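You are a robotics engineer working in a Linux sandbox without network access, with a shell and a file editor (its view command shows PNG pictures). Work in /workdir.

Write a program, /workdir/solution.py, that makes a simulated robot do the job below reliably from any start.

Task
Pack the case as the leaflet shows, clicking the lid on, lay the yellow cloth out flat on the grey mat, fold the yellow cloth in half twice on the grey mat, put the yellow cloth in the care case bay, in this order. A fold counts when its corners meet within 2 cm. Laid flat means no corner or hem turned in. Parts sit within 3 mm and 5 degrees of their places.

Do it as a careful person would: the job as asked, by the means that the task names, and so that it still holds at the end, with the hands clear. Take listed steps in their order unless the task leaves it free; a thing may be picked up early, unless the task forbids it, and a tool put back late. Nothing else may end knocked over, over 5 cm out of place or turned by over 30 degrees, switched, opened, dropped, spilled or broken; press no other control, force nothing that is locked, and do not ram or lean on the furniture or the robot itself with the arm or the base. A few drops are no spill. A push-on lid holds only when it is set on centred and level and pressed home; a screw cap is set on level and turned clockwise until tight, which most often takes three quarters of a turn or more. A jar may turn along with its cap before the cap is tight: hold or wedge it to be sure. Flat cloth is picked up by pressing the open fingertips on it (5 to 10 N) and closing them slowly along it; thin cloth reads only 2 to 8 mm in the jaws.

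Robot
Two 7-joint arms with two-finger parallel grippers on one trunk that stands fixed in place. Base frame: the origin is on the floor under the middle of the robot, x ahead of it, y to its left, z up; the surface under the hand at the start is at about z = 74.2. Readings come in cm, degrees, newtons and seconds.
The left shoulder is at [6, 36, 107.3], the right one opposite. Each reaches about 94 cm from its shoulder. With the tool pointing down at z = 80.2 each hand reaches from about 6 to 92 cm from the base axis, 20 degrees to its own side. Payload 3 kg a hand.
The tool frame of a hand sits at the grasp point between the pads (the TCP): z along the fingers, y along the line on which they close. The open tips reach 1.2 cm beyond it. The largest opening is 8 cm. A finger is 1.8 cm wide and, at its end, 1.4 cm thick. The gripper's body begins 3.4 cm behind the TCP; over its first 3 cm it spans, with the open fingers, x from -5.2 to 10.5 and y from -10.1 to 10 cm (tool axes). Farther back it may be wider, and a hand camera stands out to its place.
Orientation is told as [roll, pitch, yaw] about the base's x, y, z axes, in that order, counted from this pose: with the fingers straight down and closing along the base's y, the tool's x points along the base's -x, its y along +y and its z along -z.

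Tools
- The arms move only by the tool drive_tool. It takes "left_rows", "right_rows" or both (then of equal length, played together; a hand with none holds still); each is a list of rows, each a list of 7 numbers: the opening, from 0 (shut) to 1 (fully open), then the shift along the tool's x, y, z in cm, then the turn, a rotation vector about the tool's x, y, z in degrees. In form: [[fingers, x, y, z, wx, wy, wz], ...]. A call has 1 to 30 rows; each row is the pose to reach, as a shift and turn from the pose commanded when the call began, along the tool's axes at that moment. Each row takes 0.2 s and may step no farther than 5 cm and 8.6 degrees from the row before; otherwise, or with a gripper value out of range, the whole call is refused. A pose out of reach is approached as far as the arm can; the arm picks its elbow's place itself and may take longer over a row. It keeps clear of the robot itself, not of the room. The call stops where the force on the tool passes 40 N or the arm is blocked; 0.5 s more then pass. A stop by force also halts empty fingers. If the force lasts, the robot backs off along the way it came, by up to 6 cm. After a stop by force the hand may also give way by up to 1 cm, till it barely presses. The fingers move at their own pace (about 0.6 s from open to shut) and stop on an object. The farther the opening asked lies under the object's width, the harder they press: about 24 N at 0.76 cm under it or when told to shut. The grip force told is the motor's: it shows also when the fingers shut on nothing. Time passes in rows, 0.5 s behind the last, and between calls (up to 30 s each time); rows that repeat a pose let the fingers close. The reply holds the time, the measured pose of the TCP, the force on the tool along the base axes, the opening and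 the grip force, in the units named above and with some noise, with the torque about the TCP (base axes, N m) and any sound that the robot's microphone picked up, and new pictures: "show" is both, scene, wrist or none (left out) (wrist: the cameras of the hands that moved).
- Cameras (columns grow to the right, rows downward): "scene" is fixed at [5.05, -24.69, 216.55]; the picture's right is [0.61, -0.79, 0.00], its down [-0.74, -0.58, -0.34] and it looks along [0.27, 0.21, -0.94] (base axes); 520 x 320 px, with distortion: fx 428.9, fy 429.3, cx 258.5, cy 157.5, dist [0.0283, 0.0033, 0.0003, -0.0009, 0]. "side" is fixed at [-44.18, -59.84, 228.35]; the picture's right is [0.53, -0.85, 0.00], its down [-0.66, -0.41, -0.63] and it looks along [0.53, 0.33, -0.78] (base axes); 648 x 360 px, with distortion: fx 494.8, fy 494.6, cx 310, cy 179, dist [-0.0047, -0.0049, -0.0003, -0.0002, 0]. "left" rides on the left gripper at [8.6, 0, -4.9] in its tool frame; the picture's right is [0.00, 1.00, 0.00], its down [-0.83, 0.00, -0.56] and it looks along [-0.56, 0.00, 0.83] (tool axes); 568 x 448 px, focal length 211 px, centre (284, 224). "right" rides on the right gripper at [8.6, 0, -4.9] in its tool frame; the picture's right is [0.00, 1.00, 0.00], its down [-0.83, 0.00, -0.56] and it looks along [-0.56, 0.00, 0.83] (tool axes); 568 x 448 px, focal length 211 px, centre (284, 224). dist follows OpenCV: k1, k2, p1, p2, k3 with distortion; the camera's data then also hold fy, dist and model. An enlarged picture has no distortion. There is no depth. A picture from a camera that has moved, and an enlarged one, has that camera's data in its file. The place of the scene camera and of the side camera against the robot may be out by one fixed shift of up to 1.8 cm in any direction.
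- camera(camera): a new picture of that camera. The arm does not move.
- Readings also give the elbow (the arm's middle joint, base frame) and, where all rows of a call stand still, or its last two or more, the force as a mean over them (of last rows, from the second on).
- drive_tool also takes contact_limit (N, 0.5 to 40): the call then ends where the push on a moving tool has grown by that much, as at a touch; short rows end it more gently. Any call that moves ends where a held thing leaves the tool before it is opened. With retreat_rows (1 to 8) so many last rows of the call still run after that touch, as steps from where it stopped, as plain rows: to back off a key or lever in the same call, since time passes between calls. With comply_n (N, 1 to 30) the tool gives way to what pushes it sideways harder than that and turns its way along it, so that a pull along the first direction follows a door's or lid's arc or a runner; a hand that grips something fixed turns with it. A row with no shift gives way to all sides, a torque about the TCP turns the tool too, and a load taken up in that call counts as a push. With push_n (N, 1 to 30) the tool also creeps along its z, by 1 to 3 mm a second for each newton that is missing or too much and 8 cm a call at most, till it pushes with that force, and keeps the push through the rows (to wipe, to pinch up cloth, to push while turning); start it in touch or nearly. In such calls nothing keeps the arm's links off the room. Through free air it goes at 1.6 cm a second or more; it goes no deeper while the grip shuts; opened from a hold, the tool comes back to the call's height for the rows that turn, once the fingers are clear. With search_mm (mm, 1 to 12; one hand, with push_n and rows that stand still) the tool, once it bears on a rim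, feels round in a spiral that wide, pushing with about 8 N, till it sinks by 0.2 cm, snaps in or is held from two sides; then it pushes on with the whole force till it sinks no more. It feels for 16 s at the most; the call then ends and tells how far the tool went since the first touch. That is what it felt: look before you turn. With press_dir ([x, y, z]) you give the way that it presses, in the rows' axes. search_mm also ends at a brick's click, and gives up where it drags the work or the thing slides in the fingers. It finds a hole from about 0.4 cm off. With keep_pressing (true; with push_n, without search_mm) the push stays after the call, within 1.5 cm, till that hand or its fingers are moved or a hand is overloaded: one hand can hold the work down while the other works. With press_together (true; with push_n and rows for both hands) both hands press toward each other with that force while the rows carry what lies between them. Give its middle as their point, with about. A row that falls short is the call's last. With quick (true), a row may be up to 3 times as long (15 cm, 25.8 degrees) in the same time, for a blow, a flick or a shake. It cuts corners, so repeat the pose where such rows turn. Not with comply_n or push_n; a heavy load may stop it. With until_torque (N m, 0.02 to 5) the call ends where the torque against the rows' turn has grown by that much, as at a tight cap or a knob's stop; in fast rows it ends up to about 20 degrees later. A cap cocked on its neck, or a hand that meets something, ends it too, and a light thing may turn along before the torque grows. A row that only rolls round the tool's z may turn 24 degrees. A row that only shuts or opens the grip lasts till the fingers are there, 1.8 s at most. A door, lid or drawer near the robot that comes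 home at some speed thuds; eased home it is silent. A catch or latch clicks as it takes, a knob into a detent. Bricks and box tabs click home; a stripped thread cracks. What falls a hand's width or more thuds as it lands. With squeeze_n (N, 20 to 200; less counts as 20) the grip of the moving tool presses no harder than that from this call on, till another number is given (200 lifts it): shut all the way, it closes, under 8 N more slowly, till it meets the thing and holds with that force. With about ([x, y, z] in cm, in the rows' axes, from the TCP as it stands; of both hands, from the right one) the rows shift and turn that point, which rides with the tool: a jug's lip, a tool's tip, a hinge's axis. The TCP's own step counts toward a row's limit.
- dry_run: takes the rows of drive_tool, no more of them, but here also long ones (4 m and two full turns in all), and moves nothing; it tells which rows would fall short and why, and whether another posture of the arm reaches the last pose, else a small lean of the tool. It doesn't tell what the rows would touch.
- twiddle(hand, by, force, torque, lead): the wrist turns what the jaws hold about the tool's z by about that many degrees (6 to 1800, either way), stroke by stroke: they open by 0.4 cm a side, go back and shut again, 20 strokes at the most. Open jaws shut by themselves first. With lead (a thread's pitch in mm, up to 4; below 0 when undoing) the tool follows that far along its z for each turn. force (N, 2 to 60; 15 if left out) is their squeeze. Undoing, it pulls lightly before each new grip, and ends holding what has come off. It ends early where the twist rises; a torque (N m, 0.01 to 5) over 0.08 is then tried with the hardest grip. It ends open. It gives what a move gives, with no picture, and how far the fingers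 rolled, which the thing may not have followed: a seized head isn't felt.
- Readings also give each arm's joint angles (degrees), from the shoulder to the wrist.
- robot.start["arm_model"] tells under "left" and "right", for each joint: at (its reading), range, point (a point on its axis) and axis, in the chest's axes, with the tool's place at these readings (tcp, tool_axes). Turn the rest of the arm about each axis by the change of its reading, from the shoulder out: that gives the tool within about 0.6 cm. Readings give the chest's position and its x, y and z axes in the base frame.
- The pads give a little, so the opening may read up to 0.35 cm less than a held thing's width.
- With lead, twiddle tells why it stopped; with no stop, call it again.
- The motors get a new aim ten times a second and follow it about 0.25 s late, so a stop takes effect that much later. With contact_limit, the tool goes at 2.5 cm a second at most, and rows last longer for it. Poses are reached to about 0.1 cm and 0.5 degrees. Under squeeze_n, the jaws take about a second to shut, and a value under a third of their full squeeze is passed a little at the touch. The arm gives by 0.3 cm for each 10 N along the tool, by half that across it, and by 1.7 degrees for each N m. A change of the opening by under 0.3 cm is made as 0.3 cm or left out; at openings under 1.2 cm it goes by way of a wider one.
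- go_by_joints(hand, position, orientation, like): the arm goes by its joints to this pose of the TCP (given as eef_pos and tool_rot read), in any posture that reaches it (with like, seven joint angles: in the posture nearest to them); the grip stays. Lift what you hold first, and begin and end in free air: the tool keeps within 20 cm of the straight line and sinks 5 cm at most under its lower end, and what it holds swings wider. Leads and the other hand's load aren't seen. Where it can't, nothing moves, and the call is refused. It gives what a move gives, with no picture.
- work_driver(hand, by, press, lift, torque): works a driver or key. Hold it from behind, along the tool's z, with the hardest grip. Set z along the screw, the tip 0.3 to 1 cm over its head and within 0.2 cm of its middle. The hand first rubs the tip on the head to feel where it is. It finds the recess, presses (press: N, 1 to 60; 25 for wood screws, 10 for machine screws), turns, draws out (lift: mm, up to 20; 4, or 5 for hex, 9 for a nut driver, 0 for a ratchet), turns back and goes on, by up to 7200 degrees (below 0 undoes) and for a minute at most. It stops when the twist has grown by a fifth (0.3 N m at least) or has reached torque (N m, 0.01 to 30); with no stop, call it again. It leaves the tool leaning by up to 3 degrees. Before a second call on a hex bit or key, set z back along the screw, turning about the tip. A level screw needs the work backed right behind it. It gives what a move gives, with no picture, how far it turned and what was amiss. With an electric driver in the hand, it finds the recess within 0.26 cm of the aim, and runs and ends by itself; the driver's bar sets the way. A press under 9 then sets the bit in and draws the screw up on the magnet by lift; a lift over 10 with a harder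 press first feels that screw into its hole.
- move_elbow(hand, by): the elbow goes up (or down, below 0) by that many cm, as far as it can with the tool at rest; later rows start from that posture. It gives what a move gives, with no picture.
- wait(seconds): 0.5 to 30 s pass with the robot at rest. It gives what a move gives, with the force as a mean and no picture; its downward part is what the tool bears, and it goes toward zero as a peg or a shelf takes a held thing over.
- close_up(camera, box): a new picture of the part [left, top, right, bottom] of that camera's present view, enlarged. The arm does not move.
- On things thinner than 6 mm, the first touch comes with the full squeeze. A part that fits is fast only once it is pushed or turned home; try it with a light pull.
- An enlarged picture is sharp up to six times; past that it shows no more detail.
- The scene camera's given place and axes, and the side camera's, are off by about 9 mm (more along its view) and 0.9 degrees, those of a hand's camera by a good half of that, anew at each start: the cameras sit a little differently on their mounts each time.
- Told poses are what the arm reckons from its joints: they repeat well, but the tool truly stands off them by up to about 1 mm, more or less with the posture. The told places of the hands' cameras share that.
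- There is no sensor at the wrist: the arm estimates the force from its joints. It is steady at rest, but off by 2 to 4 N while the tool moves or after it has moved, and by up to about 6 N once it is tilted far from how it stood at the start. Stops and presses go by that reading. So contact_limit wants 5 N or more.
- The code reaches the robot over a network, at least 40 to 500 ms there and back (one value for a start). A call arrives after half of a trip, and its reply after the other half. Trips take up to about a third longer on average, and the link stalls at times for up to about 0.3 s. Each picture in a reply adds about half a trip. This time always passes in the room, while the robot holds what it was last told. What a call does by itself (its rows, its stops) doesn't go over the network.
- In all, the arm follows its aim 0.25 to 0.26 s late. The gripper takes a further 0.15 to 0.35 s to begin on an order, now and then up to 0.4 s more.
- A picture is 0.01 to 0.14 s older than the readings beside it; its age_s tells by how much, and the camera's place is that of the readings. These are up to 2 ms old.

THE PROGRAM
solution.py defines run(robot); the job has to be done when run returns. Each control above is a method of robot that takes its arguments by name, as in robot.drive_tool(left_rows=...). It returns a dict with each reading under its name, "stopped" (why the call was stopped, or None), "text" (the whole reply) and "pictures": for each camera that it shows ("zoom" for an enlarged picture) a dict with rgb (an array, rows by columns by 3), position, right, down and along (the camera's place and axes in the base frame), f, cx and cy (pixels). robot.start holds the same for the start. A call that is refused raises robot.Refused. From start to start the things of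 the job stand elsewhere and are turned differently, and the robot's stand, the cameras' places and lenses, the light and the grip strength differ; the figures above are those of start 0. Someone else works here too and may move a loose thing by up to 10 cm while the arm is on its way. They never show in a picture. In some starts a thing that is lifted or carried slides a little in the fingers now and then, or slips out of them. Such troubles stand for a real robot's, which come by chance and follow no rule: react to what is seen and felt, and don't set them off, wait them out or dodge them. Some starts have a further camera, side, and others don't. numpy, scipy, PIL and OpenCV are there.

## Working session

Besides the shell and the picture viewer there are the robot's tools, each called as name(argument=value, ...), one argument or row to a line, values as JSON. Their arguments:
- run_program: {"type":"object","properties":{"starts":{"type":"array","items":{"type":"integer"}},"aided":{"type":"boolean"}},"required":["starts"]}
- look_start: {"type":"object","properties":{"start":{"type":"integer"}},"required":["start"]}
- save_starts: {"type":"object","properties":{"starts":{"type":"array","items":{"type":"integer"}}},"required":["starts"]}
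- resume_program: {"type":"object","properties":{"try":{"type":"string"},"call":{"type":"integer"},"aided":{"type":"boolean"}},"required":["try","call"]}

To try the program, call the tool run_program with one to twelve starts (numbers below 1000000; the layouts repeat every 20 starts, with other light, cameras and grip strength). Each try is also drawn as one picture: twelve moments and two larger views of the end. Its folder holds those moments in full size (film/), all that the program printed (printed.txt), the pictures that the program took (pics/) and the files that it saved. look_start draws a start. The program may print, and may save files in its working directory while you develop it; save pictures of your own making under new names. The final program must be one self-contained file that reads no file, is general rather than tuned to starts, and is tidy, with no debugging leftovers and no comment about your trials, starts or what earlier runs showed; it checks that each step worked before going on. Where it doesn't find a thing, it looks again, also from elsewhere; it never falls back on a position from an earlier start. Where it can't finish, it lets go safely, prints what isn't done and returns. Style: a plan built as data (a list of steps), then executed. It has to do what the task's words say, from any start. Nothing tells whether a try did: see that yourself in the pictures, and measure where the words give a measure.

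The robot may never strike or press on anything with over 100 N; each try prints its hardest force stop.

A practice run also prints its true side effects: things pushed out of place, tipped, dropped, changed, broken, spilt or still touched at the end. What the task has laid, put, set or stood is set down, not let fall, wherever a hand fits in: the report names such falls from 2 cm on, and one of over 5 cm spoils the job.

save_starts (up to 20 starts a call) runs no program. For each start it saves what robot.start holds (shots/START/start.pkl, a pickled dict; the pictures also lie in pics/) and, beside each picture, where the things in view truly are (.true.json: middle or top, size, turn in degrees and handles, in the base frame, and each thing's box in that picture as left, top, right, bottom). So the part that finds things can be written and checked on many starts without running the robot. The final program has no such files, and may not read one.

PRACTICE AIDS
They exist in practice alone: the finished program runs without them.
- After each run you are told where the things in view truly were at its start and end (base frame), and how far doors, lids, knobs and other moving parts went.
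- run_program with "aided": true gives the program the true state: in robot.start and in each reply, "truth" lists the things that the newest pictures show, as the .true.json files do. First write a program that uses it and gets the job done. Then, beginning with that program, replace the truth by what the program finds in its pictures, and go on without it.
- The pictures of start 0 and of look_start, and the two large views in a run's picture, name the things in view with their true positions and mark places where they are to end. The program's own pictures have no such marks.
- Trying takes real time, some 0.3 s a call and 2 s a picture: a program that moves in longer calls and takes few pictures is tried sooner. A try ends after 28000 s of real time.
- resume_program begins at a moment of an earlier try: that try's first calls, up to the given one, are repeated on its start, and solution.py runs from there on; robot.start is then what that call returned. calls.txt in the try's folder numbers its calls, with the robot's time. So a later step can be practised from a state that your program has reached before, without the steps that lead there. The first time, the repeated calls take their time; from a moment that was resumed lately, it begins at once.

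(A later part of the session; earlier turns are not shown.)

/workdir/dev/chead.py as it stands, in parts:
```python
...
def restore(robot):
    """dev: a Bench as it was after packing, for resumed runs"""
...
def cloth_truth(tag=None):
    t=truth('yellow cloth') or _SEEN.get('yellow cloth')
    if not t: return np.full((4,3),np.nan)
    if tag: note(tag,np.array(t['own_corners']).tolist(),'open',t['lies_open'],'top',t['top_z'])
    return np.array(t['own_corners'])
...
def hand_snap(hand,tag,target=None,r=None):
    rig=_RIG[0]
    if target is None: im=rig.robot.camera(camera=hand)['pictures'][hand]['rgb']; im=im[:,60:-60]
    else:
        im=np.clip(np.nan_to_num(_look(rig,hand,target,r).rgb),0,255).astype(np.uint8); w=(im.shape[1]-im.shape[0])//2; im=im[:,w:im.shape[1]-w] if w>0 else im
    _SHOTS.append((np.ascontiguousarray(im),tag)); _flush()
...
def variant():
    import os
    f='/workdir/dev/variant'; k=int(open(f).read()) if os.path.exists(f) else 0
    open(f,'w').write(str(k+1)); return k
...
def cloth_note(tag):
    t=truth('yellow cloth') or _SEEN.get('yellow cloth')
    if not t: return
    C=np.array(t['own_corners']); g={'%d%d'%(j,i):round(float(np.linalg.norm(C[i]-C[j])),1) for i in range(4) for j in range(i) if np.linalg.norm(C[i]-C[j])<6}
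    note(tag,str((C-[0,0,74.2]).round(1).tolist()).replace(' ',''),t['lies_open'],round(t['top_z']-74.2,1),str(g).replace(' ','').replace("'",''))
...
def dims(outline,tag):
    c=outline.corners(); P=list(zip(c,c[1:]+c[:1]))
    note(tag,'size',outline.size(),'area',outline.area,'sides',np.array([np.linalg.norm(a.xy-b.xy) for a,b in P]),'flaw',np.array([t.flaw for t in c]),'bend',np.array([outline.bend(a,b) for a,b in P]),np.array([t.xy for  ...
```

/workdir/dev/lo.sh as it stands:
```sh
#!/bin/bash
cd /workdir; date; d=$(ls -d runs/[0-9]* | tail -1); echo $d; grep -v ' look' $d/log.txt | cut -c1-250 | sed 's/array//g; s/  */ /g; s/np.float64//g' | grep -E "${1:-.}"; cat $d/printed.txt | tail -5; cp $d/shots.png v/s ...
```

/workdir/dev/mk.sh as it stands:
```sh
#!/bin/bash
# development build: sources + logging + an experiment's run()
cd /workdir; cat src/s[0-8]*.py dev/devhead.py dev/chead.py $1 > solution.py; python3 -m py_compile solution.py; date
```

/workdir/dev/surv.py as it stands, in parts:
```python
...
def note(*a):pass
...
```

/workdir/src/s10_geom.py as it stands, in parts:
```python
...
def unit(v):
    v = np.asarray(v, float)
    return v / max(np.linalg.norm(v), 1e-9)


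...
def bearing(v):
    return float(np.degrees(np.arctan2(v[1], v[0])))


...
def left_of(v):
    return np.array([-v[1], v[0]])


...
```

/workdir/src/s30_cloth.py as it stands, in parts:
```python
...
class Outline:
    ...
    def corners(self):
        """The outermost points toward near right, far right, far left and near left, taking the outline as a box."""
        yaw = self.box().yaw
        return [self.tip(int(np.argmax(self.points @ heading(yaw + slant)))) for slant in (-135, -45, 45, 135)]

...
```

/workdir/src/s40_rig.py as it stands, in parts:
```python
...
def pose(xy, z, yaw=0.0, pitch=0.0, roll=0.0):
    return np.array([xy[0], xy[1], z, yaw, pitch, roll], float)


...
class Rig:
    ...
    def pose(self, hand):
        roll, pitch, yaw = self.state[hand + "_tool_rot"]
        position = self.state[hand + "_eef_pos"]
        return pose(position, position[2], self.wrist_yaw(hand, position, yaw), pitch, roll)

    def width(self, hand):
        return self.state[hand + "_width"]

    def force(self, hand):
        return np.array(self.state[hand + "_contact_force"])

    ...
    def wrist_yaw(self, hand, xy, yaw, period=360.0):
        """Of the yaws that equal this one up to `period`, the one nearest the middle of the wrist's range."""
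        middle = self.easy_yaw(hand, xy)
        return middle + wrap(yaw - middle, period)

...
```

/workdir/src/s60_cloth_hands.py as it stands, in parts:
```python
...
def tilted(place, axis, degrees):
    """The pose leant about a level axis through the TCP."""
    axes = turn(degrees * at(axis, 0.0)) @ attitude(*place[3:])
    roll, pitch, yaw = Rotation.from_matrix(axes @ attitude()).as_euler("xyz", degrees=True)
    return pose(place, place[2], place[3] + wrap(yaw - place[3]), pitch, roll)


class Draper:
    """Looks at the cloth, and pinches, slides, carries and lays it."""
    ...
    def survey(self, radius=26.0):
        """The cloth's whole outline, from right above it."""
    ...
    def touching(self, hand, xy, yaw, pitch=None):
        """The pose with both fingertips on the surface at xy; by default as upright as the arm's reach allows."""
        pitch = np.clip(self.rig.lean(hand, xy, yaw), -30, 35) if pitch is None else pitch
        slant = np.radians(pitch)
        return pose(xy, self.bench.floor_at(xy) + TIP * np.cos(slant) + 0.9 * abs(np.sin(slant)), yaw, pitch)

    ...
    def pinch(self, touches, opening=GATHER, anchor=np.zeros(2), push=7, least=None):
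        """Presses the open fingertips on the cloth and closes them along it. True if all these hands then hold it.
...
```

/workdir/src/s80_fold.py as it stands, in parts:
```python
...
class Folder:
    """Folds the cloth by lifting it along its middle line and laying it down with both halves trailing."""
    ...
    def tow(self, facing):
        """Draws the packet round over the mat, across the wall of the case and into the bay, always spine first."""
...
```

View /workdir/v/s.png

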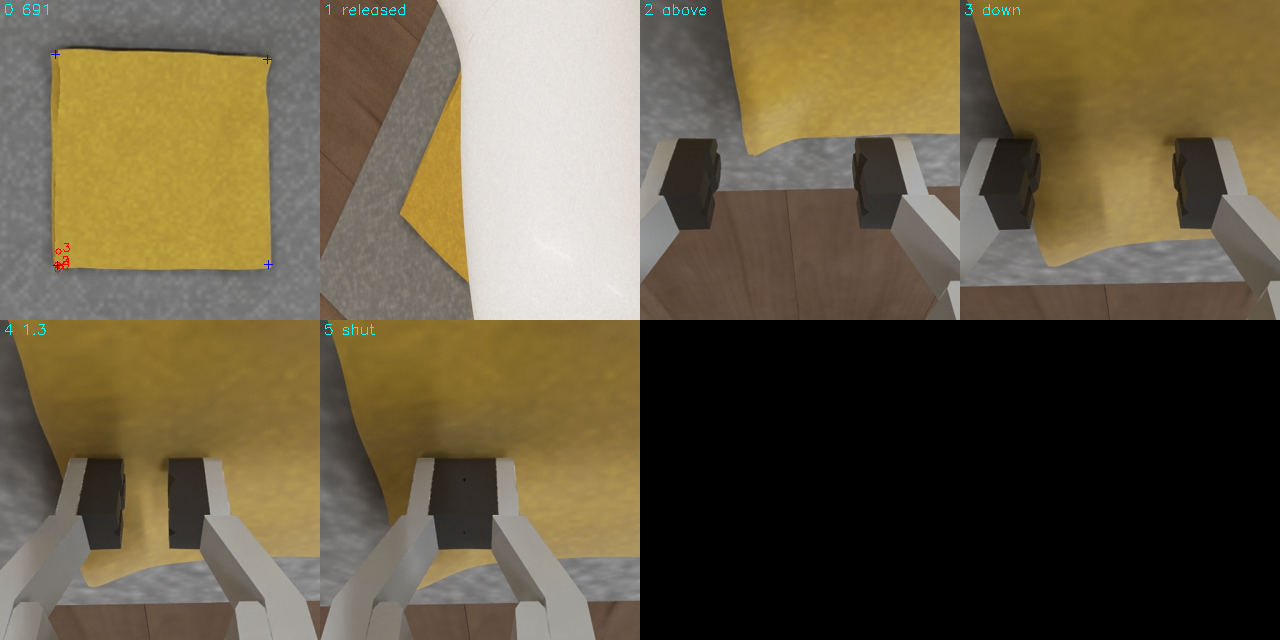

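resume_program(
  try="087_start22",
  call=319,
  aided=true,
)

```text
start 22: the program ran to its end; ended at 738 s after 29 calls; force stops 0; side effects: none; picture: runs/091_start22/film.png
truly, at the start (base frame, cm): polish bottle middle [33.0, 26.7, 78.4], turned -7.0 degrees; wax tin middle [34.6, 38.3, 75.8], turned -123.0 degrees; rouge stick middle [49.3, 21.5, 77.0], turned -122.0 degrees; wax brush middle [46.2, 16.4, 77.8], turned -159.0 degrees; red lid middle [36.5, 18.2, 74.6], turned -36.0 degrees; yellow cloth middle [63.2, 24.0, 75.8], its own corners [[60.5, 36.4, 74.1], [61.2, 26.9, 74.1], [71.1, 18.2, 74.1], [72.2, 18.9, 74.1]], 23% lying open; grey mat top [51.0, -8.5, 74.2], turned -90.0 degrees; care case bay top [44.1, -41.0, 74.6], turned -90.0 degrees; pine care case middle [48.0, -41.0, 75.7], turned -90.0 degrees; leaflet middle [83.3, -40.1, 87.3], turned -98.0 degrees
truly, at the end (base frame, cm): polish bottle middle [58.1, -32.4, 78.9], turned -7.0 degrees; wax tin middle [58.0, -39.0, 76.4], turned 16.0 degrees; rouge stick middle [58.0, -45.0, 77.6], turned -123.0 degrees; wax brush middle [58.0, -49.9, 78.4], turned 172.0 degrees; red lid middle [58.0, -39.0, 77.9], turned -136.0 degrees; yellow cloth middle [44.4, -41.3, 74.9], its own corners [[51.3, -34.1, 75.2], [51.1, -34.3, 74.8], [51.0, -34.3, 74.8], [50.8, -34.4, 74.7]], 26% lying open; grey mat top [51.0, -8.5, 74.2], turned -90.0 degrees; care case bay top [44.1, -41.0, 74.6], turned -90.0 degrees; pine care case middle [48.0, -41.0, 75.7], turned -90.0 degrees; leaflet middle [83.3, -40.1, 87.3], turned -98.0 degrees
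```

```bash
cd /workdir; dev/lo.sh
```

```text
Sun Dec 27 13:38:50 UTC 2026
runs/091_start22
 677.8 23 restored 083_start22 Frame(origin=([51.13, -8.42]), yaw=0.0)
 677.8 23 VARIANT 1 [ 55.25 3.11 76.84 -90. -28.3 0.1 ] [ 55.12 -10.01 76.56 89.6 -15.3 0. ]
 683.9 41 toppled [[43.9,3.7,0.7],[44.0,3.6,0.2],[44.1,3.8,0.2],[44.8,3.7,0.1]] 0.25 2.8 {01:0.5,02:0.5,12:0.2,03:1.1,13:0.8,23:0.7}
 694.8 51 start size [15.24 14.96] area 223.99 sides [14.47 14.6 14.47 14.5 ] flaw [0.26 0.59 0.24 0.42] bend [0.23 0.39 0.24 0.28] [[43.5, -10.6], [58.0, -11.1], [58.7, 3.5], [44.2, 3.9]]
 694.8 51 start [[43.9,3.6,0.7],[44.0,3.6,0.2],[44.1,3.8,0.2],[44.8,3.7,0.1]] 0.26 1.6 {01:0.5,02:0.6,12:0.2,03:1.1,13:0.8,23:0.7}
 694.8 52 edge [58.64 -3.82] [55.19 -3.45]
 704.5 62 press ('r', ([57.4 , -3.75, 86.55, 0. ]), ([ 0.07, -0.08, 0.2 ]), (4.6))
 711.5 79 pinch [('right', 0.31)]
 711.5 79 pinched [[43.6,4.0,0.7],[43.7,3.9,0.2],[43.9,4.0,0.2],[44.6,3.8,0.1]] 0.24 2.7 {01:0.5,02:0.6,12:0.2,03:1.2,13:0.9,23:0.7}
 711.5 80 held [[43.6,4.0,0.7],[43.7,3.9,0.2],[43.9,4.0,0.2],[44.6,3.8,0.1]] 0.24 2.7 {01:0.5,02:0.6,12:0.2,03:1.2,13:0.9,23:0.7}
 711.5 80 w 0.31 [55.9 -3.72 76.29 86.3 0.1 2.7 ] [ 0.4 1. -0.2]
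 718.7 103 towed [[70.8,-6.0,0.6],[70.3,-5.9,0.2],[70.2,-6.0,0.1],[69.8,-6.3,0.0]] 0.24 3.2 {01:0.6,02:0.8,12:0.2,03:1.2,13:0.7,23:0.5}
 723.9 127 towed [[53.7,-11.5,0.7],[53.3,-11.5,0.3],[53.4,-11.6,0.2],[53.2,-11.9,0.1]] 0.24 3.7 {01:0.6,02:0.6,12:0.2,03:0.9,13:0.5,23:0.4}
 729.0 156 towed [[51.3,-32.3,1.1],[51.1,-32.7,0.6],[51.1,-32.6,0.6],[50.8,-32.7,0.5]] 0.24 3.4 {01:0.7,02:0.6,12:0.1,03:0.9,13:0.3,23:0.3}
 732.8 171 toppled [[51.3,-34.0,1.1],[51.1,-34.3,0.6],[51.0,-34.3,0.6],[50.8,-34.3,0.5]] 0.26 2.9 {01:0.6,02:0.7,12:0.1,03:0.8,13:0.3,23:0.2}
 738.1 185 END size [15.16 15.08] area 224.13 sides [14.66 14.56 14.85 14.36] flaw [0.33 0.38 0.07 0.28] bend [0.35 0.13 0.29 0.23] [[36.9, -48.8], [51.6, -48.7], [51.5, -34.2], [36.6, -34.4]]
 738.1 185 END [[51.3,-34.1,1.0],[51.1,-34.3,0.6],[51.0,-34.3,0.6],[50.8,-34.4,0.5]] 0.26 2.0 {01:0.5,02:0.5,12:0.1,03:0.8,13:0.3,23:0.2}
```

View /workdir/v/s.png

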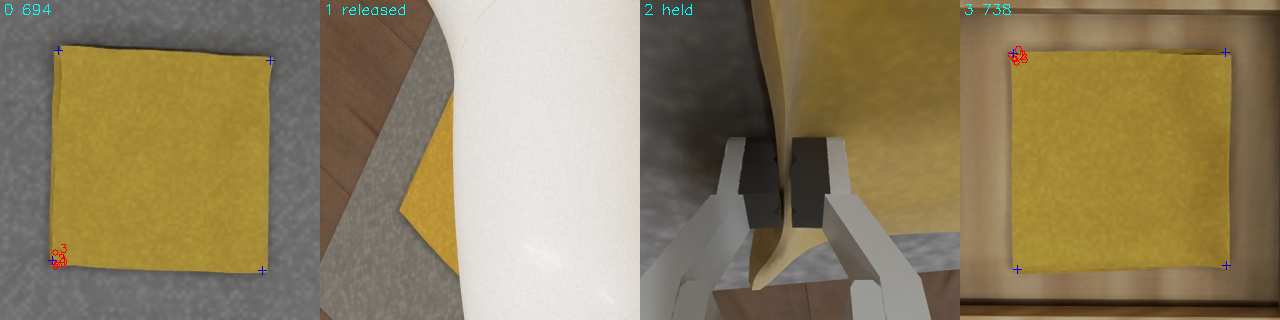

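```bash
cd /workdir; for s in 22 24 26 30 34 45; do echo == $s; grep -v ' look' runs/083_start$s/log.txt | sed -n '/DONE fold the cloth in half$/,$p' | grep -E 'pinch|toppled|squared|measure \[|excess|towed|DONE|TROUB' | head -19 | cut -c13-200; done
```

```text
== 22
DONE fold the cloth in half
pinch [('left', 0.47), ('right', 0.0)]
   pinched [[38.3,2.2,0.4],[39.0,2.6,0.1],[63.6,2.9,0.1],[63.4,2.3,0.8]] 0.48 2.6 {01:0.9,23:0.9}
pinch [('left', 0.47), ('right', 0.22)]
   pinched [[38.2,0.5,0.4],[38.6,1.4,0.1],[63.5,1.4,0.1],[63.6,0.1,0.7]] 0.42 3.2 {01:1.0,23:1.4}
   toppled [[44.2,1.9,0.7],[43.9,2.2,0.3],[44.0,2.8,0.2],[45.1,2.6,0.1]] 0.24 3.5 {01:0.6,02:1.0,12:0.6,03:1.3,13:1.3,23:1.1}
measure [[44.3,1.9,0.7],[43.9,2.2,0.3],[44.0,2.8,0.2],[45.1,2.6,0.1]] 0.27 2.1 {01:0.6,02:1.1,12:0.6,03:1.2,13:1.3,23:1.1}
   excess [0.8 0.4] 0.95
   squared [[45.6,1.0,0.9],[45.3,0.9,0.3],[45.4,1.5,0.2],[46.4,1.8,0.1]] 0.26 2.1 {01:0.7,02:0.9,12:0.6,03:1.4,13:1.4,23:1.0}
measure [[45.6,1.0,0.9],[45.3,0.9,0.3],[45.4,1.5,0.2],[46.4,1.8,0.1]] 0.26 2.1 {01:0.7,02:0.9,12:0.6,03:1.4,13:1.4,23:1.0}
   excess [0.78 0.18] 0.94
DONE fold the cloth in half again
measure [[45.6,1.0,0.9],[45.3,0.9,0.3],[45.4,1.5,0.2],[46.4,1.8,0.1]] 0.26 2.1 {01:0.7,02:0.9,12:0.6,03:1.4,13:1.4,23:1.0}
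   excess [0.76 0.22] 0.94
pinch [('right', 0.0)]
   pinched [[48.8,4.4,0.7],[44.7,1.3,0.2],[44.8,1.8,0.2],[46.0,1.9,0.1]] 0.27 2.3 {01:5.2,02:4.8,12:0.5,03:3.8,13:1.4,23:1.2}
measure [[48.8,4.4,0.7],[44.7,1.3,0.2],[44.8,1.8,0.2],[46.0,1.9,0.1]] 0.27 2.2 {01:5.2,02:4.8,12:0.5,03:3.8,13:1.4,23:1.2}
   excess [1.32 2.19] 0.84
TROUBLE put the cloth in the bay the corners of the cloth do not meet
== 24
DONE fold the cloth in half
pinch [('left', 0.53), ('right', 0.16)]
   pinched [[63.3,-4.4,0.7],[63.7,-3.7,0.8],[38.2,-3.0,0.1],[38.1,-4.7,0.7]] 0.45 2.6 {01:0.8,23:1.8}
   toppled [[45.3,-1.9,0.1],[44.1,-1.8,0.1],[43.9,-1.2,0.1],[44.3,-2.4,0.9]] 0.24 3.0 {01:1.2,02:1.6,12:0.6,03:1.4,13:1.0,23:1.5}
measure [[45.3,-1.9,0.1],[44.0,-1.8,0.1],[43.9,-1.2,0.1],[44.3,-2.4,0.9]] 0.26 2.4 {01:1.3,02:1.6,12:0.6,03:1.4,13:1.0,23:1.5}
   excess [0.53 0.29] 0.96
   squared [[44.6,-1.4,0.1],[44.4,-1.9,0.1],[44.3,-1.9,0.2],[44.5,-3.0,1.0]] 0.26 2.4 {01:0.5,02:0.6,12:0.1,03:1.8,13:1.4,23:1.4}
measure [[44.6,-1.4,0.1],[44.4,-1.9,0.1],[44.3,-1.9,0.2],[44.5,-3.0,1.0]] 0.26 2.4 {01:0.5,02:0.6,12:0.1,03:1.8,13:1.4,23:1.4}
   excess [0.27 0.43] 0.96
DONE fold the cloth in half again
measure [[44.6,-1.4,0.1],[44.4,-1.9,0.1],[44.3,-1.9,0.2],[44.5,-3.0,1.0]] 0.26 2.4 {01:0.5,02:0.6,12:0.1,03:1.8,13:1.4,23:1.4}
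   excess [0.34 0.39] 0.96
pinch [('right', 0.37)]
   pinched [[44.3,-1.5,0.1],[43.8,-2.0,0.1],[43.6,-2.1,0.1],[43.8,-3.1,1.0]] 0.23 3.1 {01:0.7,02:0.9,12:0.2,03:1.9,13:1.4,23:1.4}
   towed [[69.8,-9.3,0.0],[69.8,-8.6,0.1],[70.0,-8.6,0.1],[69.1,-8.2,1.0]] 0.24 3.0 {01:0.7,02:0.7,12:0.2,03:1.6,13:1.2,23:1.3}
   towed [[54.5,-16.2,0.1],[54.2,-15.8,0.1],[54.3,-15.7,0.2],[53.3,-15.7,1.0]] 0.23 4.0 {01:0.5,02:0.5,12:0.2,03:1.6,13:1.3,23:1.3}
   towed [[52.0,-36.4,0.5],[51.7,-36.3,0.5],[51.8,-36.1,0.6],[50.9,-36.3,1.3]] 0.24 3.7 {01:0.3,02:0.4,12:0.2,03:1.4,13:1.1,23:1.2}
   toppled [[52.3,-38.2,0.5],[52.0,-38.1,0.5],[52.1,-38.0,0.6],[51.1,-38.1,1.3]] 0.24 3.3 {01:0.3,02:0.3,12:0.2,03:1.4,13:1.2,23:1.2}
measure [[52.3,-38.2,0.5],[52.0,-38.1,0.5],[52.1,-37.9,0.6],[51.1,-38.1,1.3]] 0.25 3.1 {01:0.3,02:0.4,12:0.2,03:1.4,13:1.2,23:1.2}
== 26
DONE fold the cloth in half
pinch [('left', 0.42), ('right', 0.32)]
   pinched [[43.1,11.8,0.3],[68.5,11.6,0.2],[68.7,11.8,0.4],[43.4,10.6,0.2]] 0.45 3.0 {12:0.3,03:1.2}
   toppled [[48.7,13.8,0.4],[49.0,13.4,0.1],[49.6,13.9,0.1],[49.0,12.4,0.5]] 0.25 2.7 {01:0.6,02:1.0,12:0.8,03:1.4,13:1.1,23:1.7}
measure [[48.7,13.8,0.4],[49.0,13.4,0.1],[49.6,13.9,0.1],[49.0,12.4,0.4]] 0.27 1.8 {01:0.6,02:1.0,12:0.8,03:1.4,13:1.0,23:1.6}
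   excess [0.29 0.24] 0.99
   squared [[49.2,13.3,0.4],[49.4,13.1,0.1],[50.8,13.3,0.1],[49.6,12.3,0.4]] 0.27 1.3 {01:0.4,02:1.6,12:1.4,03:1.1,13:0.9,23:1.6}
measure [[49.2,13.3,0.4],[49.4,13.1,0.1],[50.8,13.3,0.1],[49.6,12.3,0.4]] 0.27 1.3 {01:0.4,02:1.6,12:1.4,03:1.1,13:0.9,23:1.6}
   excess [0.3 0.2] 0.99
DONE fold the cloth in half again
measure [[49.2,13.3,0.4],[49.4,13.1,0.1],[50.8,13.3,0.1],[49.6,12.3,0.4]] 0.27 1.3 {01:0.4,02:1.6,12:1.4,03:1.1,13:0.9,23:1.6}
   excess [0.39 0.18] 0.98
pinch [('right', 0.46)]
   pinched [[48.7,13.4,0.2],[49.1,13.2,0.1],[50.7,13.4,0.1],[49.1,12.4,0.3]] 0.23 3.1 {01:0.5,02:2.0,12:1.6,03:1.1,13:0.8,23:1.9}
   towed [[76.5,4.9,0.3],[76.0,4.9,-0.1],[75.5,3.8,0.0],[75.4,5.2,0.4]] 0.24 3.6 {01:0.6,02:1.5,12:1.2,03:1.1,13:0.8,23:1.5}
   towed [[58.5,-4.8,0.4],[58.2,-5.0,0.1],[58.2,-6.0,0.1],[57.5,-5.0,0.4]] 0.22 5.5 {01:0.5,02:1.3,12:1.0,03:1.0,13:0.8,23:1.3}
   towed [[56.8,-20.4,0.8],[56.5,-20.7,0.5],[56.8,-21.1,0.5],[55.9,-20.8,0.9]] 0.24 3.3 {01:0.5,02:0.8,12:0.5,03:1.0,13:0.7,23:1.0}
   toppled [[56.9,-22.1,0.8],[56.7,-22.4,0.5],[56.9,-22.8,0.5],[56.0,-22.5,0.9]] 0.25 3.1 {01:0.5,02:0.8,12:0.4,03:1.0,13:0.8,23:1.0}
measure [[56.9,-22.1,0.8],[56.7,-22.4,0.5],[56.9,-22.8,0.5],[56.0,-22.5,0.9]] 0.26 1.9 {01:0.5,02:0.8,12:0.4,03:1.0,13:0.8,23:1.0}
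== 30
DONE fold the cloth in half
pinch [('left', 0.48), ('right', 0.33)]
   pinched [[42.8,11.4,0.1],[43.2,10.3,1.0],[68.3,11.0,0.7],[68.3,11.6,0.9]] 0.46 3.1 {01:1.5,23:0.6}
   toppled [[48.7,13.9,0.2],[49.5,13.1,1.4],[50.0,13.6,0.1],[49.1,13.6,0.1]] 0.25 3.0 {01:1.6,02:1.3,12:1.5,03:0.5,13:1.4,23:0.9}
measure [[48.7,13.9,0.2],[49.5,13.0,1.4],[50.0,13.6,0.1],[49.1,13.6,0.1]] 0.27 1.7 {01:1.7,02:1.3,12:1.5,03:0.5,13:1.5,23:0.9}
   excess [0.56 0.4 ] 0.98
   squared [[49.6,12.7,0.4],[50.2,12.1,1.4],[50.0,13.6,0.1],[49.7,12.8,0.1]] 0.27 1.4 {01:1.3,02:1.0,12:2.0,03:0.3,13:1.6,23:0.9}
measure [[49.6,12.7,0.4],[50.2,12.1,1.4],[50.0,13.6,0.1],[49.7,12.8,0.1]] 0.27 1.4 {01:1.3,02:1.0,12:2.0,03:0.3,13:1.6,23:0.9}
   excess [0.32 1.04] 0.95
DONE fold the cloth in half again
measure [[49.6,12.7,0.4],[50.2,12.1,1.4],[50.0,13.6,0.1],[49.7,12.8,0.1]] 0.27 1.4 {01:1.3,02:1.0,12:2.0,03:0.3,13:1.6,23:0.9}
   excess [0.4  1.02] 0.95
pinch [('right', 0.18)]
   pinched [[48.4,12.5,0.7],[50.6,11.6,1.4],[49.3,13.5,0.1],[48.7,12.8,0.1]] 0.24 3.2 {01:2.5,02:1.5,12:2.6,03:0.7,13:2.6,23:0.9}
   towed [[66.6,14.0,0.9],[69.3,9.5,1.2],[66.9,13.3,0.1],[66.5,13.9,0.1]] 0.25 4.0 {01:5.3,02:1.1,12:4.6,03:0.8,13:5.3,23:0.7}
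   towed [[55.6,0.0,0.5],[56.8,-4.6,1.1],[56.8,-0.8,0.1],[56.6,-0.3,0.1]] 0.24 5.9 {01:4.8,02:1.5,12:3.9,03:1.1,13:4.4,23:0.5}
   towed [[52.5,-19.6,3.6],[55.0,-22.3,1.5],[54.0,-19.6,2.2],[53.5,-19.6,3.4]] 0.26 4.5 {01:4.2,02:2.1,12:3.0,03:1.0,13:3.6,23:1.3}
   toppled [[52.5,-19.6,3.6],[55.0,-22.2,1.5],[54.0,-19.6,2.1],[53.5,-19.6,3.4]] 0.27 3.6 {01:4.2,02:2.1,12:2.8,03:1.0,13:3.6,23:1.4}
measure [[52.5,-19.6,3.6],[55.0,-22.2,1.5],[54.0,-19.6,2.1],[53.5,-19.6,3.3]] 0.27 3.6 {01:4.2,02:2.1,12:2.8,03:1.0,13:3.5,23:1.3}
== 34
DONE fold the cloth in half
pinch [('left', 0.31), ('right', 0.2)]
   pinched [[48.1,6.7,0.1],[73.6,6.2,0.2],[73.3,5.8,0.1],[48.6,6.7,0.1]] 0.46 3.0 {12:0.5,03:0.5}
   toppled [[51.8,8.6,0.2],[52.8,8.9,0.1],[52.2,8.3,0.1],[52.0,8.6,0.1]] 0.25 2.8 {01:1.0,02:0.5,12:0.8,03:0.2,13:0.9,23:0.4}
measure [[51.8,8.5,0.2],[52.8,8.9,0.1],[52.2,8.3,0.1],[51.9,8.6,0.1]] 0.27 2.0 {01:1.1,02:0.5,12:0.8,03:0.2,13:0.9,23:0.4}
   excess [0.37 0.24] 0.98
   squared [[52.4,8.2,0.2],[53.0,8.9,0.1],[53.0,7.5,0.2],[52.6,8.1,0.1]] 0.27 1.4 {01:0.9,02:0.9,12:1.4,03:0.2,13:0.9,23:0.7}
measure [[52.4,8.2,0.2],[53.0,8.9,0.1],[53.0,7.5,0.2],[52.6,8.1,0.1]] 0.27 1.4 {01:0.9,02:0.9,12:1.4,03:0.2,13:0.9,23:0.7}
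   excess [0.43 0.32] 0.97
DONE fold the cloth in half again
measure [[52.4,8.2,0.2],[53.0,8.9,0.1],[53.0,7.5,0.2],[52.6,8.1,0.1]] 0.27 1.4 {01:0.9,02:0.9,12:1.4,03:0.2,13:0.9,23:0.7}
   excess [0.39 0.4 ] 0.97
pinch [('right', 0.43)]
   pinched [[51.9,8.5,0.1],[52.9,8.9,0.1],[52.7,7.7,0.2],[52.1,8.3,0.1]] 0.24 2.9 {01:1.1,02:1.1,12:1.2,03:0.3,13:1.0,23:0.9}
   towed [[79.1,-1.4,0.0],[78.5,-1.9,0.1],[77.7,-1.3,0.2],[78.6,-1.2,0.1]] 0.23 3.7 {01:0.8,02:1.4,12:1.0,03:0.5,13:0.7,23:0.9}
   towed [[66.5,-3.4,0.2],[66.4,-4.1,0.1],[65.4,-4.0,0.2],[66.1,-3.5,0.1]] 0.24 3.4 {01:0.7,02:1.3,12:1.0,03:0.4,13:0.7,23:0.9}
   towed [[62.7,-26.7,0.6],[62.6,-27.1,0.5],[61.8,-27.4,0.6],[62.4,-27.0,0.5]] 0.24 4.0 {01:0.4,02:1.1,12:0.9,03:0.4,13:0.2,23:0.7}
   toppled [[62.6,-28.3,0.6],[62.5,-28.8,0.5],[61.7,-29.0,0.6],[62.3,-28.6,0.5]] 0.24 3.6 {01:0.5,02:1.1,12:0.8,03:0.4,13:0.3,23:0.7}
measure [[62.6,-28.4,0.6],[62.5,-28.8,0.5],[61.7,-29.0,0.6],[62.3,-28.6,0.5]] 0.25 2.0 {01:0.4,02:1.1,12:0.8,03:0.4,13:0.3,23:0.7}
== 45
DONE fold the cloth in half
pinch [('left', 0.23), ('right', 0.0)]
   pinched [[47.9,7.7,1.1],[73.2,6.2,0.2],[73.5,6.5,0.1],[48.4,7.4,0.7]] 0.46 2.5 {12:0.4,03:0.7}
pinch [('left', 0.27), ('right', 0.2)]
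   pinched [[50.3,9.0,1.3],[71.8,4.6,0.1],[71.2,6.8,0.3],[50.2,8.8,0.6]] 0.41 3.6 {12:2.3,03:0.7}
   toppled [[53.4,10.7,0.6],[56.6,5.4,0.1],[54.9,8.4,0.1],[53.9,10.4,0.4]] 0.26 3.5 {02:2.8,12:3.4,03:0.6,13:5.7,23:2.3}
measure [[53.3,10.7,0.7],[56.6,5.4,0.1],[54.9,8.4,0.1],[53.9,10.4,0.4]] 0.27 3.2 {02:2.9,12:3.4,03:0.7,13:5.7,23:2.3}
   excess [1.78 0.56] 0.91
   squared [[53.5,10.2,1.3],[56.6,5.4,0.2],[55.1,8.0,0.1],[53.7,10.5,0.7]] 0.28 3.0 {01:5.8,02:3.0,12:3.0,03:0.7,13:5.9,23:2.9}
measure [[53.5,10.2,1.3],[56.6,5.4,0.2],[55.1,8.0,0.1],[53.7,10.5,0.7]] 0.28 3.0 {01:5.8,02:3.0,12:3.0,03:0.7,13:5.9,23:2.9}
   excess [1.78 0.64] 0.91
DONE fold the cloth in half again
measure [[53.5,10.2,1.3],[56.6,5.4,0.2],[55.1,8.0,0.1],[53.7,10.5,0.7]] 0.28 3.0 {01:5.8,02:3.0,12:3.0,03:0.7,13:5.9,23:2.9}
   excess [1.75 0.62] 0.91
pinch [('right', 0.2)]
   pinched [[54.6,11.0,1.0],[56.5,5.5,0.1],[54.8,8.2,0.1],[53.6,10.6,0.7]] 0.25 3.5 {01:5.9,02:2.9,12:3.2,03:1.1,13:5.9,23:2.7}
   towed [[80.6,-5.1,1.5],[75.4,-2.3,0.1],[78.6,-1.8,0.1],[81.0,-1.7,0.6]] 0.25 3.7 {02:4.1,12:3.2,03:3.5,13:5.7,23:2.5}
   towed [[68.1,-14.1,0.7],[62.1,-12.5,0.1],[65.1,-11.1,0.1],[67.8,-10.7,0.8]] 0.27 5.4 {02:4.3,12:3.3,03:3.4,23:2.8}
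   towed [[65.8,-27.6,3.2],[60.5,-27.4,0.5],[61.9,-25.3,0.5],[63.6,-25.1,3.6]] 0.27 4.2 {01:6.0,02:5.3,12:2.5,03:3.4,13:5.0,23:3.5}
```

```bash
cd /workdir; cat > dev/e3.py <<'EOF'
TRY='083_start22'
VARS=[dict(opening=3.5,inset=1.25,tilt=-3,push=5,anchor=1,along=4.0),
      dict(opening=2.8,inset=0.9,tilt=-3,push=5,anchor=1,along=7.3),
      dict(opening=2.8,inset=0.9,tilt=-3,push=5,anchor=1,along=5.0),
      dict(opening=3.5,inset=1.25,tilt=-3,push=12,anchor=1,along=7.3),
      ]
def run(robot):
    k=variant(); V=VARS[k%len(VARS)]
    bench=restore(robot); dr=Draper(bench); f=Folder(dr); rig=bench.rig; dr.last_seen=bench.mat.origin+[0,3]
    note('VARIANT',k,V)
    outline=dr.survey(14); cloth_note('start')
    _, far_right, far_left, _ = (corner.xy for corner in outline.corners())
    edge, inward = outline.edge(far_right + V['along']*unit(far_left-far_right),2.5)
    touch = dr.touching("right", edge + V['inset'] * inward, rig.wrist_yaw("right", edge, bearing(inward) - 90))
    touch=tilted(touch, left_of(inward), V['tilt']); o=V['opening']; anchor=inward*V['anchor']
    S=lambda tag:(hand_snap('right',tag,rig.pose('right')[:3]-[0,0,.6],7),cloth_note('  '+tag),note('     w',rig.width('right'),rig.pose('right'),rig.force('right')))
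    dr.pinch({'right':touch},o,anchor,V['push']); S('held')
    C=cloth_truth()
    if rig.width('right')>0.1 and np.linalg.norm(C[:,None]-C,axis=2).max()<2:
        f.tow(bearing(-inward)); dims(dr.survey(14),'END')
EOF
echo 0 > dev/variant; dev/mk.sh dev/e3.py
```

```text
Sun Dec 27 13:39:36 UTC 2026
```

resume_program(
  try="087_start22",
  call=335,
  aided=true,
)

```text
start 22: the program ran to its end; ended at 758 s after 22 calls; force stops 0; side effects: none; picture: runs/092_start22/film.png
truly, at the start (base frame, cm): polish bottle middle [33.0, 26.7, 78.4], turned -7.0 degrees; wax tin middle [34.6, 38.3, 75.8], turned -123.0 degrees; rouge stick middle [49.3, 21.5, 77.0], turned -122.0 degrees; wax brush middle [46.2, 16.4, 77.8], turned -159.0 degrees; red lid middle [36.5, 18.2, 74.6], turned -36.0 degrees; yellow cloth middle [63.2, 24.0, 75.8], its own corners [[60.5, 36.4, 74.1], [61.2, 26.9, 74.1], [71.1, 18.2, 74.1], [72.2, 18.9, 74.1]], 23% lying open; grey mat top [51.0, -8.5, 74.2], turned -90.0 degrees; care case bay top [44.1, -41.0, 74.6], turned -90.0 degrees; pine care case middle [48.0, -41.0, 75.7], turned -90.0 degrees; leaflet middle [83.3, -40.1, 87.3], turned -98.0 degrees
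truly, at the end (base frame, cm): polish bottle middle [58.1, -32.4, 78.9], turned -7.0 degrees; wax tin middle [58.0, -39.0, 76.4], turned 16.0 degrees; rouge stick middle [58.0, -45.0, 77.6], turned -123.0 degrees; wax brush middle [58.0, -49.9, 78.4], turned 172.0 degrees; red lid middle [58.0, -39.0, 77.9], turned -136.0 degrees; yellow cloth middle [45.9, -40.6, 74.9], its own corners [[50.7, -32.6, 75.4], [50.2, -32.1, 74.9], [51.1, -32.2, 74.9], [51.1, -32.4, 74.7]], 26% lying open; grey mat top [51.0, -8.5, 74.2], turned -90.0 degrees; care case bay top [44.1, -41.0, 74.6], turned -90.0 degrees; pine care case middle [48.0, -41.0, 75.7], turned -90.0 degrees; leaflet middle [83.3, -40.1, 87.3], turned -98.0 degrees
```

resume_program(
  try="087_start22",
  call=335,
  aided=true,
)

```text
start 22: the program crashed; ended at 751 s after 18 calls; force stops 0; side effects: none; picture: runs/093_start22/film.png
truly, at the start (base frame, cm): polish bottle middle [33.0, 26.7, 78.4], turned -7.0 degrees; wax tin middle [34.6, 38.3, 75.8], turned -123.0 degrees; rouge stick middle [49.3, 21.5, 77.0], turned -122.0 degrees; wax brush middle [46.2, 16.4, 77.8], turned -159.0 degrees; red lid middle [36.5, 18.2, 74.6], turned -36.0 degrees; yellow cloth middle [63.2, 24.0, 75.8], its own corners [[60.5, 36.4, 74.1], [61.2, 26.9, 74.1], [71.1, 18.2, 74.1], [72.2, 18.9, 74.1]], 23% lying open; grey mat top [51.0, -8.5, 74.2], turned -90.0 degrees; care case bay top [44.1, -41.0, 74.6], turned -90.0 degrees; pine care case middle [48.0, -41.0, 75.7], turned -90.0 degrees; leaflet middle [83.3, -40.1, 87.3], turned -98.0 degrees
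truly, at the end (base frame, cm): polish bottle middle [58.1, -32.4, 78.9], turned -7.0 degrees; wax tin middle [58.0, -39.0, 76.4], turned 16.0 degrees; rouge stick middle [58.0, -45.0, 77.6], turned -123.0 degrees; wax brush middle [58.0, -49.9, 78.4], turned 172.0 degrees; red lid middle [58.0, -39.0, 77.9], turned -136.0 degrees; yellow cloth middle [52.0, -4.5, 74.4], its own corners [[45.5, 2.5, 75.1], [45.2, 2.1, 74.4], [45.4, 2.6, 74.4], [46.1, 2.6, 74.3]], 27% lying open; grey mat top [51.0, -8.5, 74.2], turned -90.0 degrees; care case bay top [44.1, -41.0, 74.6], turned -90.0 degrees; pine care case middle [48.0, -41.0, 75.7], turned -90.0 degrees; leaflet middle [83.3, -40.1, 87.3], turned -98.0 degrees
Traceback (most recent call last):
  File "solution.py", line 2429, in run
    f.tow(bearing(-inward)); dims(dr.survey(14),'END')
    ~~~~~^^^^^^^^^^^^^^^^^^
  File "solution.py", line 2239, in tow
    self.topple(heading(entry), 2.0, 2.0)
    ~~~~~~~~~~~^^^^^^^^^^^^^^^^^^^^^^^^^^
  File "solution.py", line 2087, in topple
    self.rig.close_along(hands, [0.9] * 3)
    ~~~~~~~~~~~~~~~~~~~~^^^^^^^^^^^^^^^^^^
  File "solution.py", line 2299, in _c
    _ca(self,*a,**k)
    ~~~^^^^^^^^^^^^^
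  File "solution.py", line 857, in close_along
    self.state = self.robot.drive_tool(**rows, **options)
                 ~~~~~~~~~~~~~~~~~~~~~^^^^^^^^^^^^^^^^^^^
Refused: give rows for one hand, or as many for the one as for the other
```

```bash
cd /workdir; cat > dev/l2.sh <<'EOF'
#!/bin/bash
# logs and pictures of the last N runs
cd /workdir; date; ds=$(ls -d runs/[0-9]* | tail -$1)
for d in $ds; do echo "== $d"; grep -v ' look' $d/log.txt | cut -c13-230 | sed 's/array//g; s/  */ /g; s/np.float64//g' | grep -E "${2:-.}"; tail -3 $d/printed.txt; done
python3 - $ds <<'P'
import sys,cv2,numpy as np
ims=[cv2.imread(d+'/shots.png') for d in sys.argv[1:]]; ims=[i for i in ims if i is not None]
cv2.imwrite('v/s.png',np.vstack(ims))
P
EOF
chmod +x dev/l2.sh; dev/l2.sh 2
```

```text
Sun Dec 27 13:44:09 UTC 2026
== runs/092_start22
restored 083_start22 Frame(origin=([51.13, -8.42]), yaw=0.0)
VARIANT 0 {'opening': 3.5, 'inset': 1.25, 'tilt': -3, 'push': 5, 'anchor': 1, 'along': 4.0}
start [[45.2,2.2,0.9],[45.3,2.1,0.2],[45.5,2.6,0.2],[46.1,2.6,0.1]] 0.27 0.9 {01:0.7,02:0.9,12:0.5,03:1.3,13:0.9,23:0.6}
press ('r', ([58.36, -7.81, 85.51, 0. ]), ([0.06, 0.03, 0.18]), (3.8))
pinch [('right', 0.4)]
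 pinched [[45.8,2.2,0.8],[45.3,2.1,0.3],[45.5,2.7,0.2],[46.1,2.6,0.1]] 0.23 3.1 {01:0.7,02:0.8,12:0.6,03:0.9,13:1.0,23:0.6}
 held [[45.8,2.2,0.8],[45.3,2.1,0.3],[45.5,2.7,0.2],[46.1,2.6,0.1]] 0.23 3.1 {01:0.7,02:0.8,12:0.6,03:0.9,13:1.0,23:0.6}
 w 0.4 [56.78 -7.67 76.25 85.7 0.1 2.8 ] [-0.1 0.5 -0.8]
 towed [[71.4,-8.9,0.8],[71.1,-8.2,0.2],[71.6,-8.5,0.1],[71.3,-9.0,-0.1]] 0.22 3.4 {01:1.0,02:0.8,12:0.6,03:0.9,13:0.9,23:0.6}
 towed [[54.9,-18.1,1.2],[54.9,-17.3,0.3],[55.5,-17.5,0.3],[55.5,-18.0,0.1]] 0.21 6.3 {01:1.2,02:1.2,12:0.6,03:1.3,13:0.9,23:0.5}
 towed [[50.9,-32.2,1.5],[50.3,-31.3,0.8],[51.3,-31.3,0.8],[51.4,-31.5,0.5]] 0.23 3.7 {01:1.3,02:1.2,12:1.0,03:1.3,13:1.2,23:0.4}
 toppled [[50.7,-32.6,1.2],[50.2,-32.1,0.7],[51.1,-32.2,0.7],[51.1,-32.4,0.5]] 0.25 2.9 {01:0.9,02:0.8,12:0.9,03:0.8,13:1.0,23:0.3}
END size [15.33 15.35] area 222.61 sides [14.25 14.06 14.4 14.24] flaw [0.44 0.89 0.48 2.1 ] bend [0.53 0.51 0.47 0.79] [[40.6, -49.4], [54.5, -45.9], [51.1, -32.3], [37.1, -35.6]]
END [[50.7,-32.6,1.2],[50.2,-32.1,0.7],[51.1,-32.2,0.7],[51.1,-32.4,0.5]] 0.26 2.8 {01:0.9,02:0.8,12:0.9,03:0.8,13:1.0,23:0.3}
== runs/093_start22
restored 083_start22 Frame(origin=([51.13, -8.42]), yaw=0.0)
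VARIANT 1 {'opening': 2.8, 'inset': 0.9, 'tilt': -3, 'push': 5, 'anchor': 1, 'along': 7.3}
start [[45.2,2.2,0.9],[45.3,2.1,0.2],[45.5,2.6,0.2],[46.1,2.6,0.1]] 0.27 0.9 {01:0.7,02:0.9,12:0.5,03:1.3,13:0.9,23:0.6}
press ('r', ([58.92, -4.56, 87.32, 0. ]), ([0.01, 0.02, 0.25]), (3.8))
pinch [('right', 0.0)]
 pinched [[45.5,2.5,0.9],[45.2,2.1,0.2],[45.4,2.6,0.2],[46.1,2.6,0.1]] 0.27 0.9 {01:0.9,02:0.7,12:0.5,03:1.0,13:1.0,23:0.7}
CLOTH LOST {'right'} [([57.65, -4.48, 76.37])]
 held [[45.5,2.5,0.9],[45.2,2.1,0.2],[45.4,2.6,0.2],[46.1,2.6,0.1]] 0.27 0.9 {01:0.9,02:0.7,12:0.5,03:1.0,13:1.0,23:0.7}
 w 2.01 [57.66 -4.48 76.38 87.1 0.1 3. ] [-0.3 -0.1 -1.3]
 towed [[45.5,2.5,0.9],[45.2,2.1,0.2],[45.4,2.6,0.2],[46.1,2.6,0.1]] 0.27 0.9 {01:0.9,02:0.7,12:0.5,03:1.0,13:1.0,23:0.7}
 towed [[45.5,2.5,0.9],[45.2,2.1,0.2],[45.4,2.6,0.2],[46.1,2.6,0.1]] 0.27 0.9 {01:0.9,02:0.7,12:0.5,03:1.0,13:1.0,23:0.7}
 towed [[45.5,2.5,0.9],[45.2,2.1,0.2],[45.4,2.6,0.2],[46.1,2.6,0.1]] 0.27 0.9 {01:0.9,02:0.7,12:0.5,03:1.0,13:1.0,23:0.7}
Refused: give rows for one hand, or as many for the one as for the other
```

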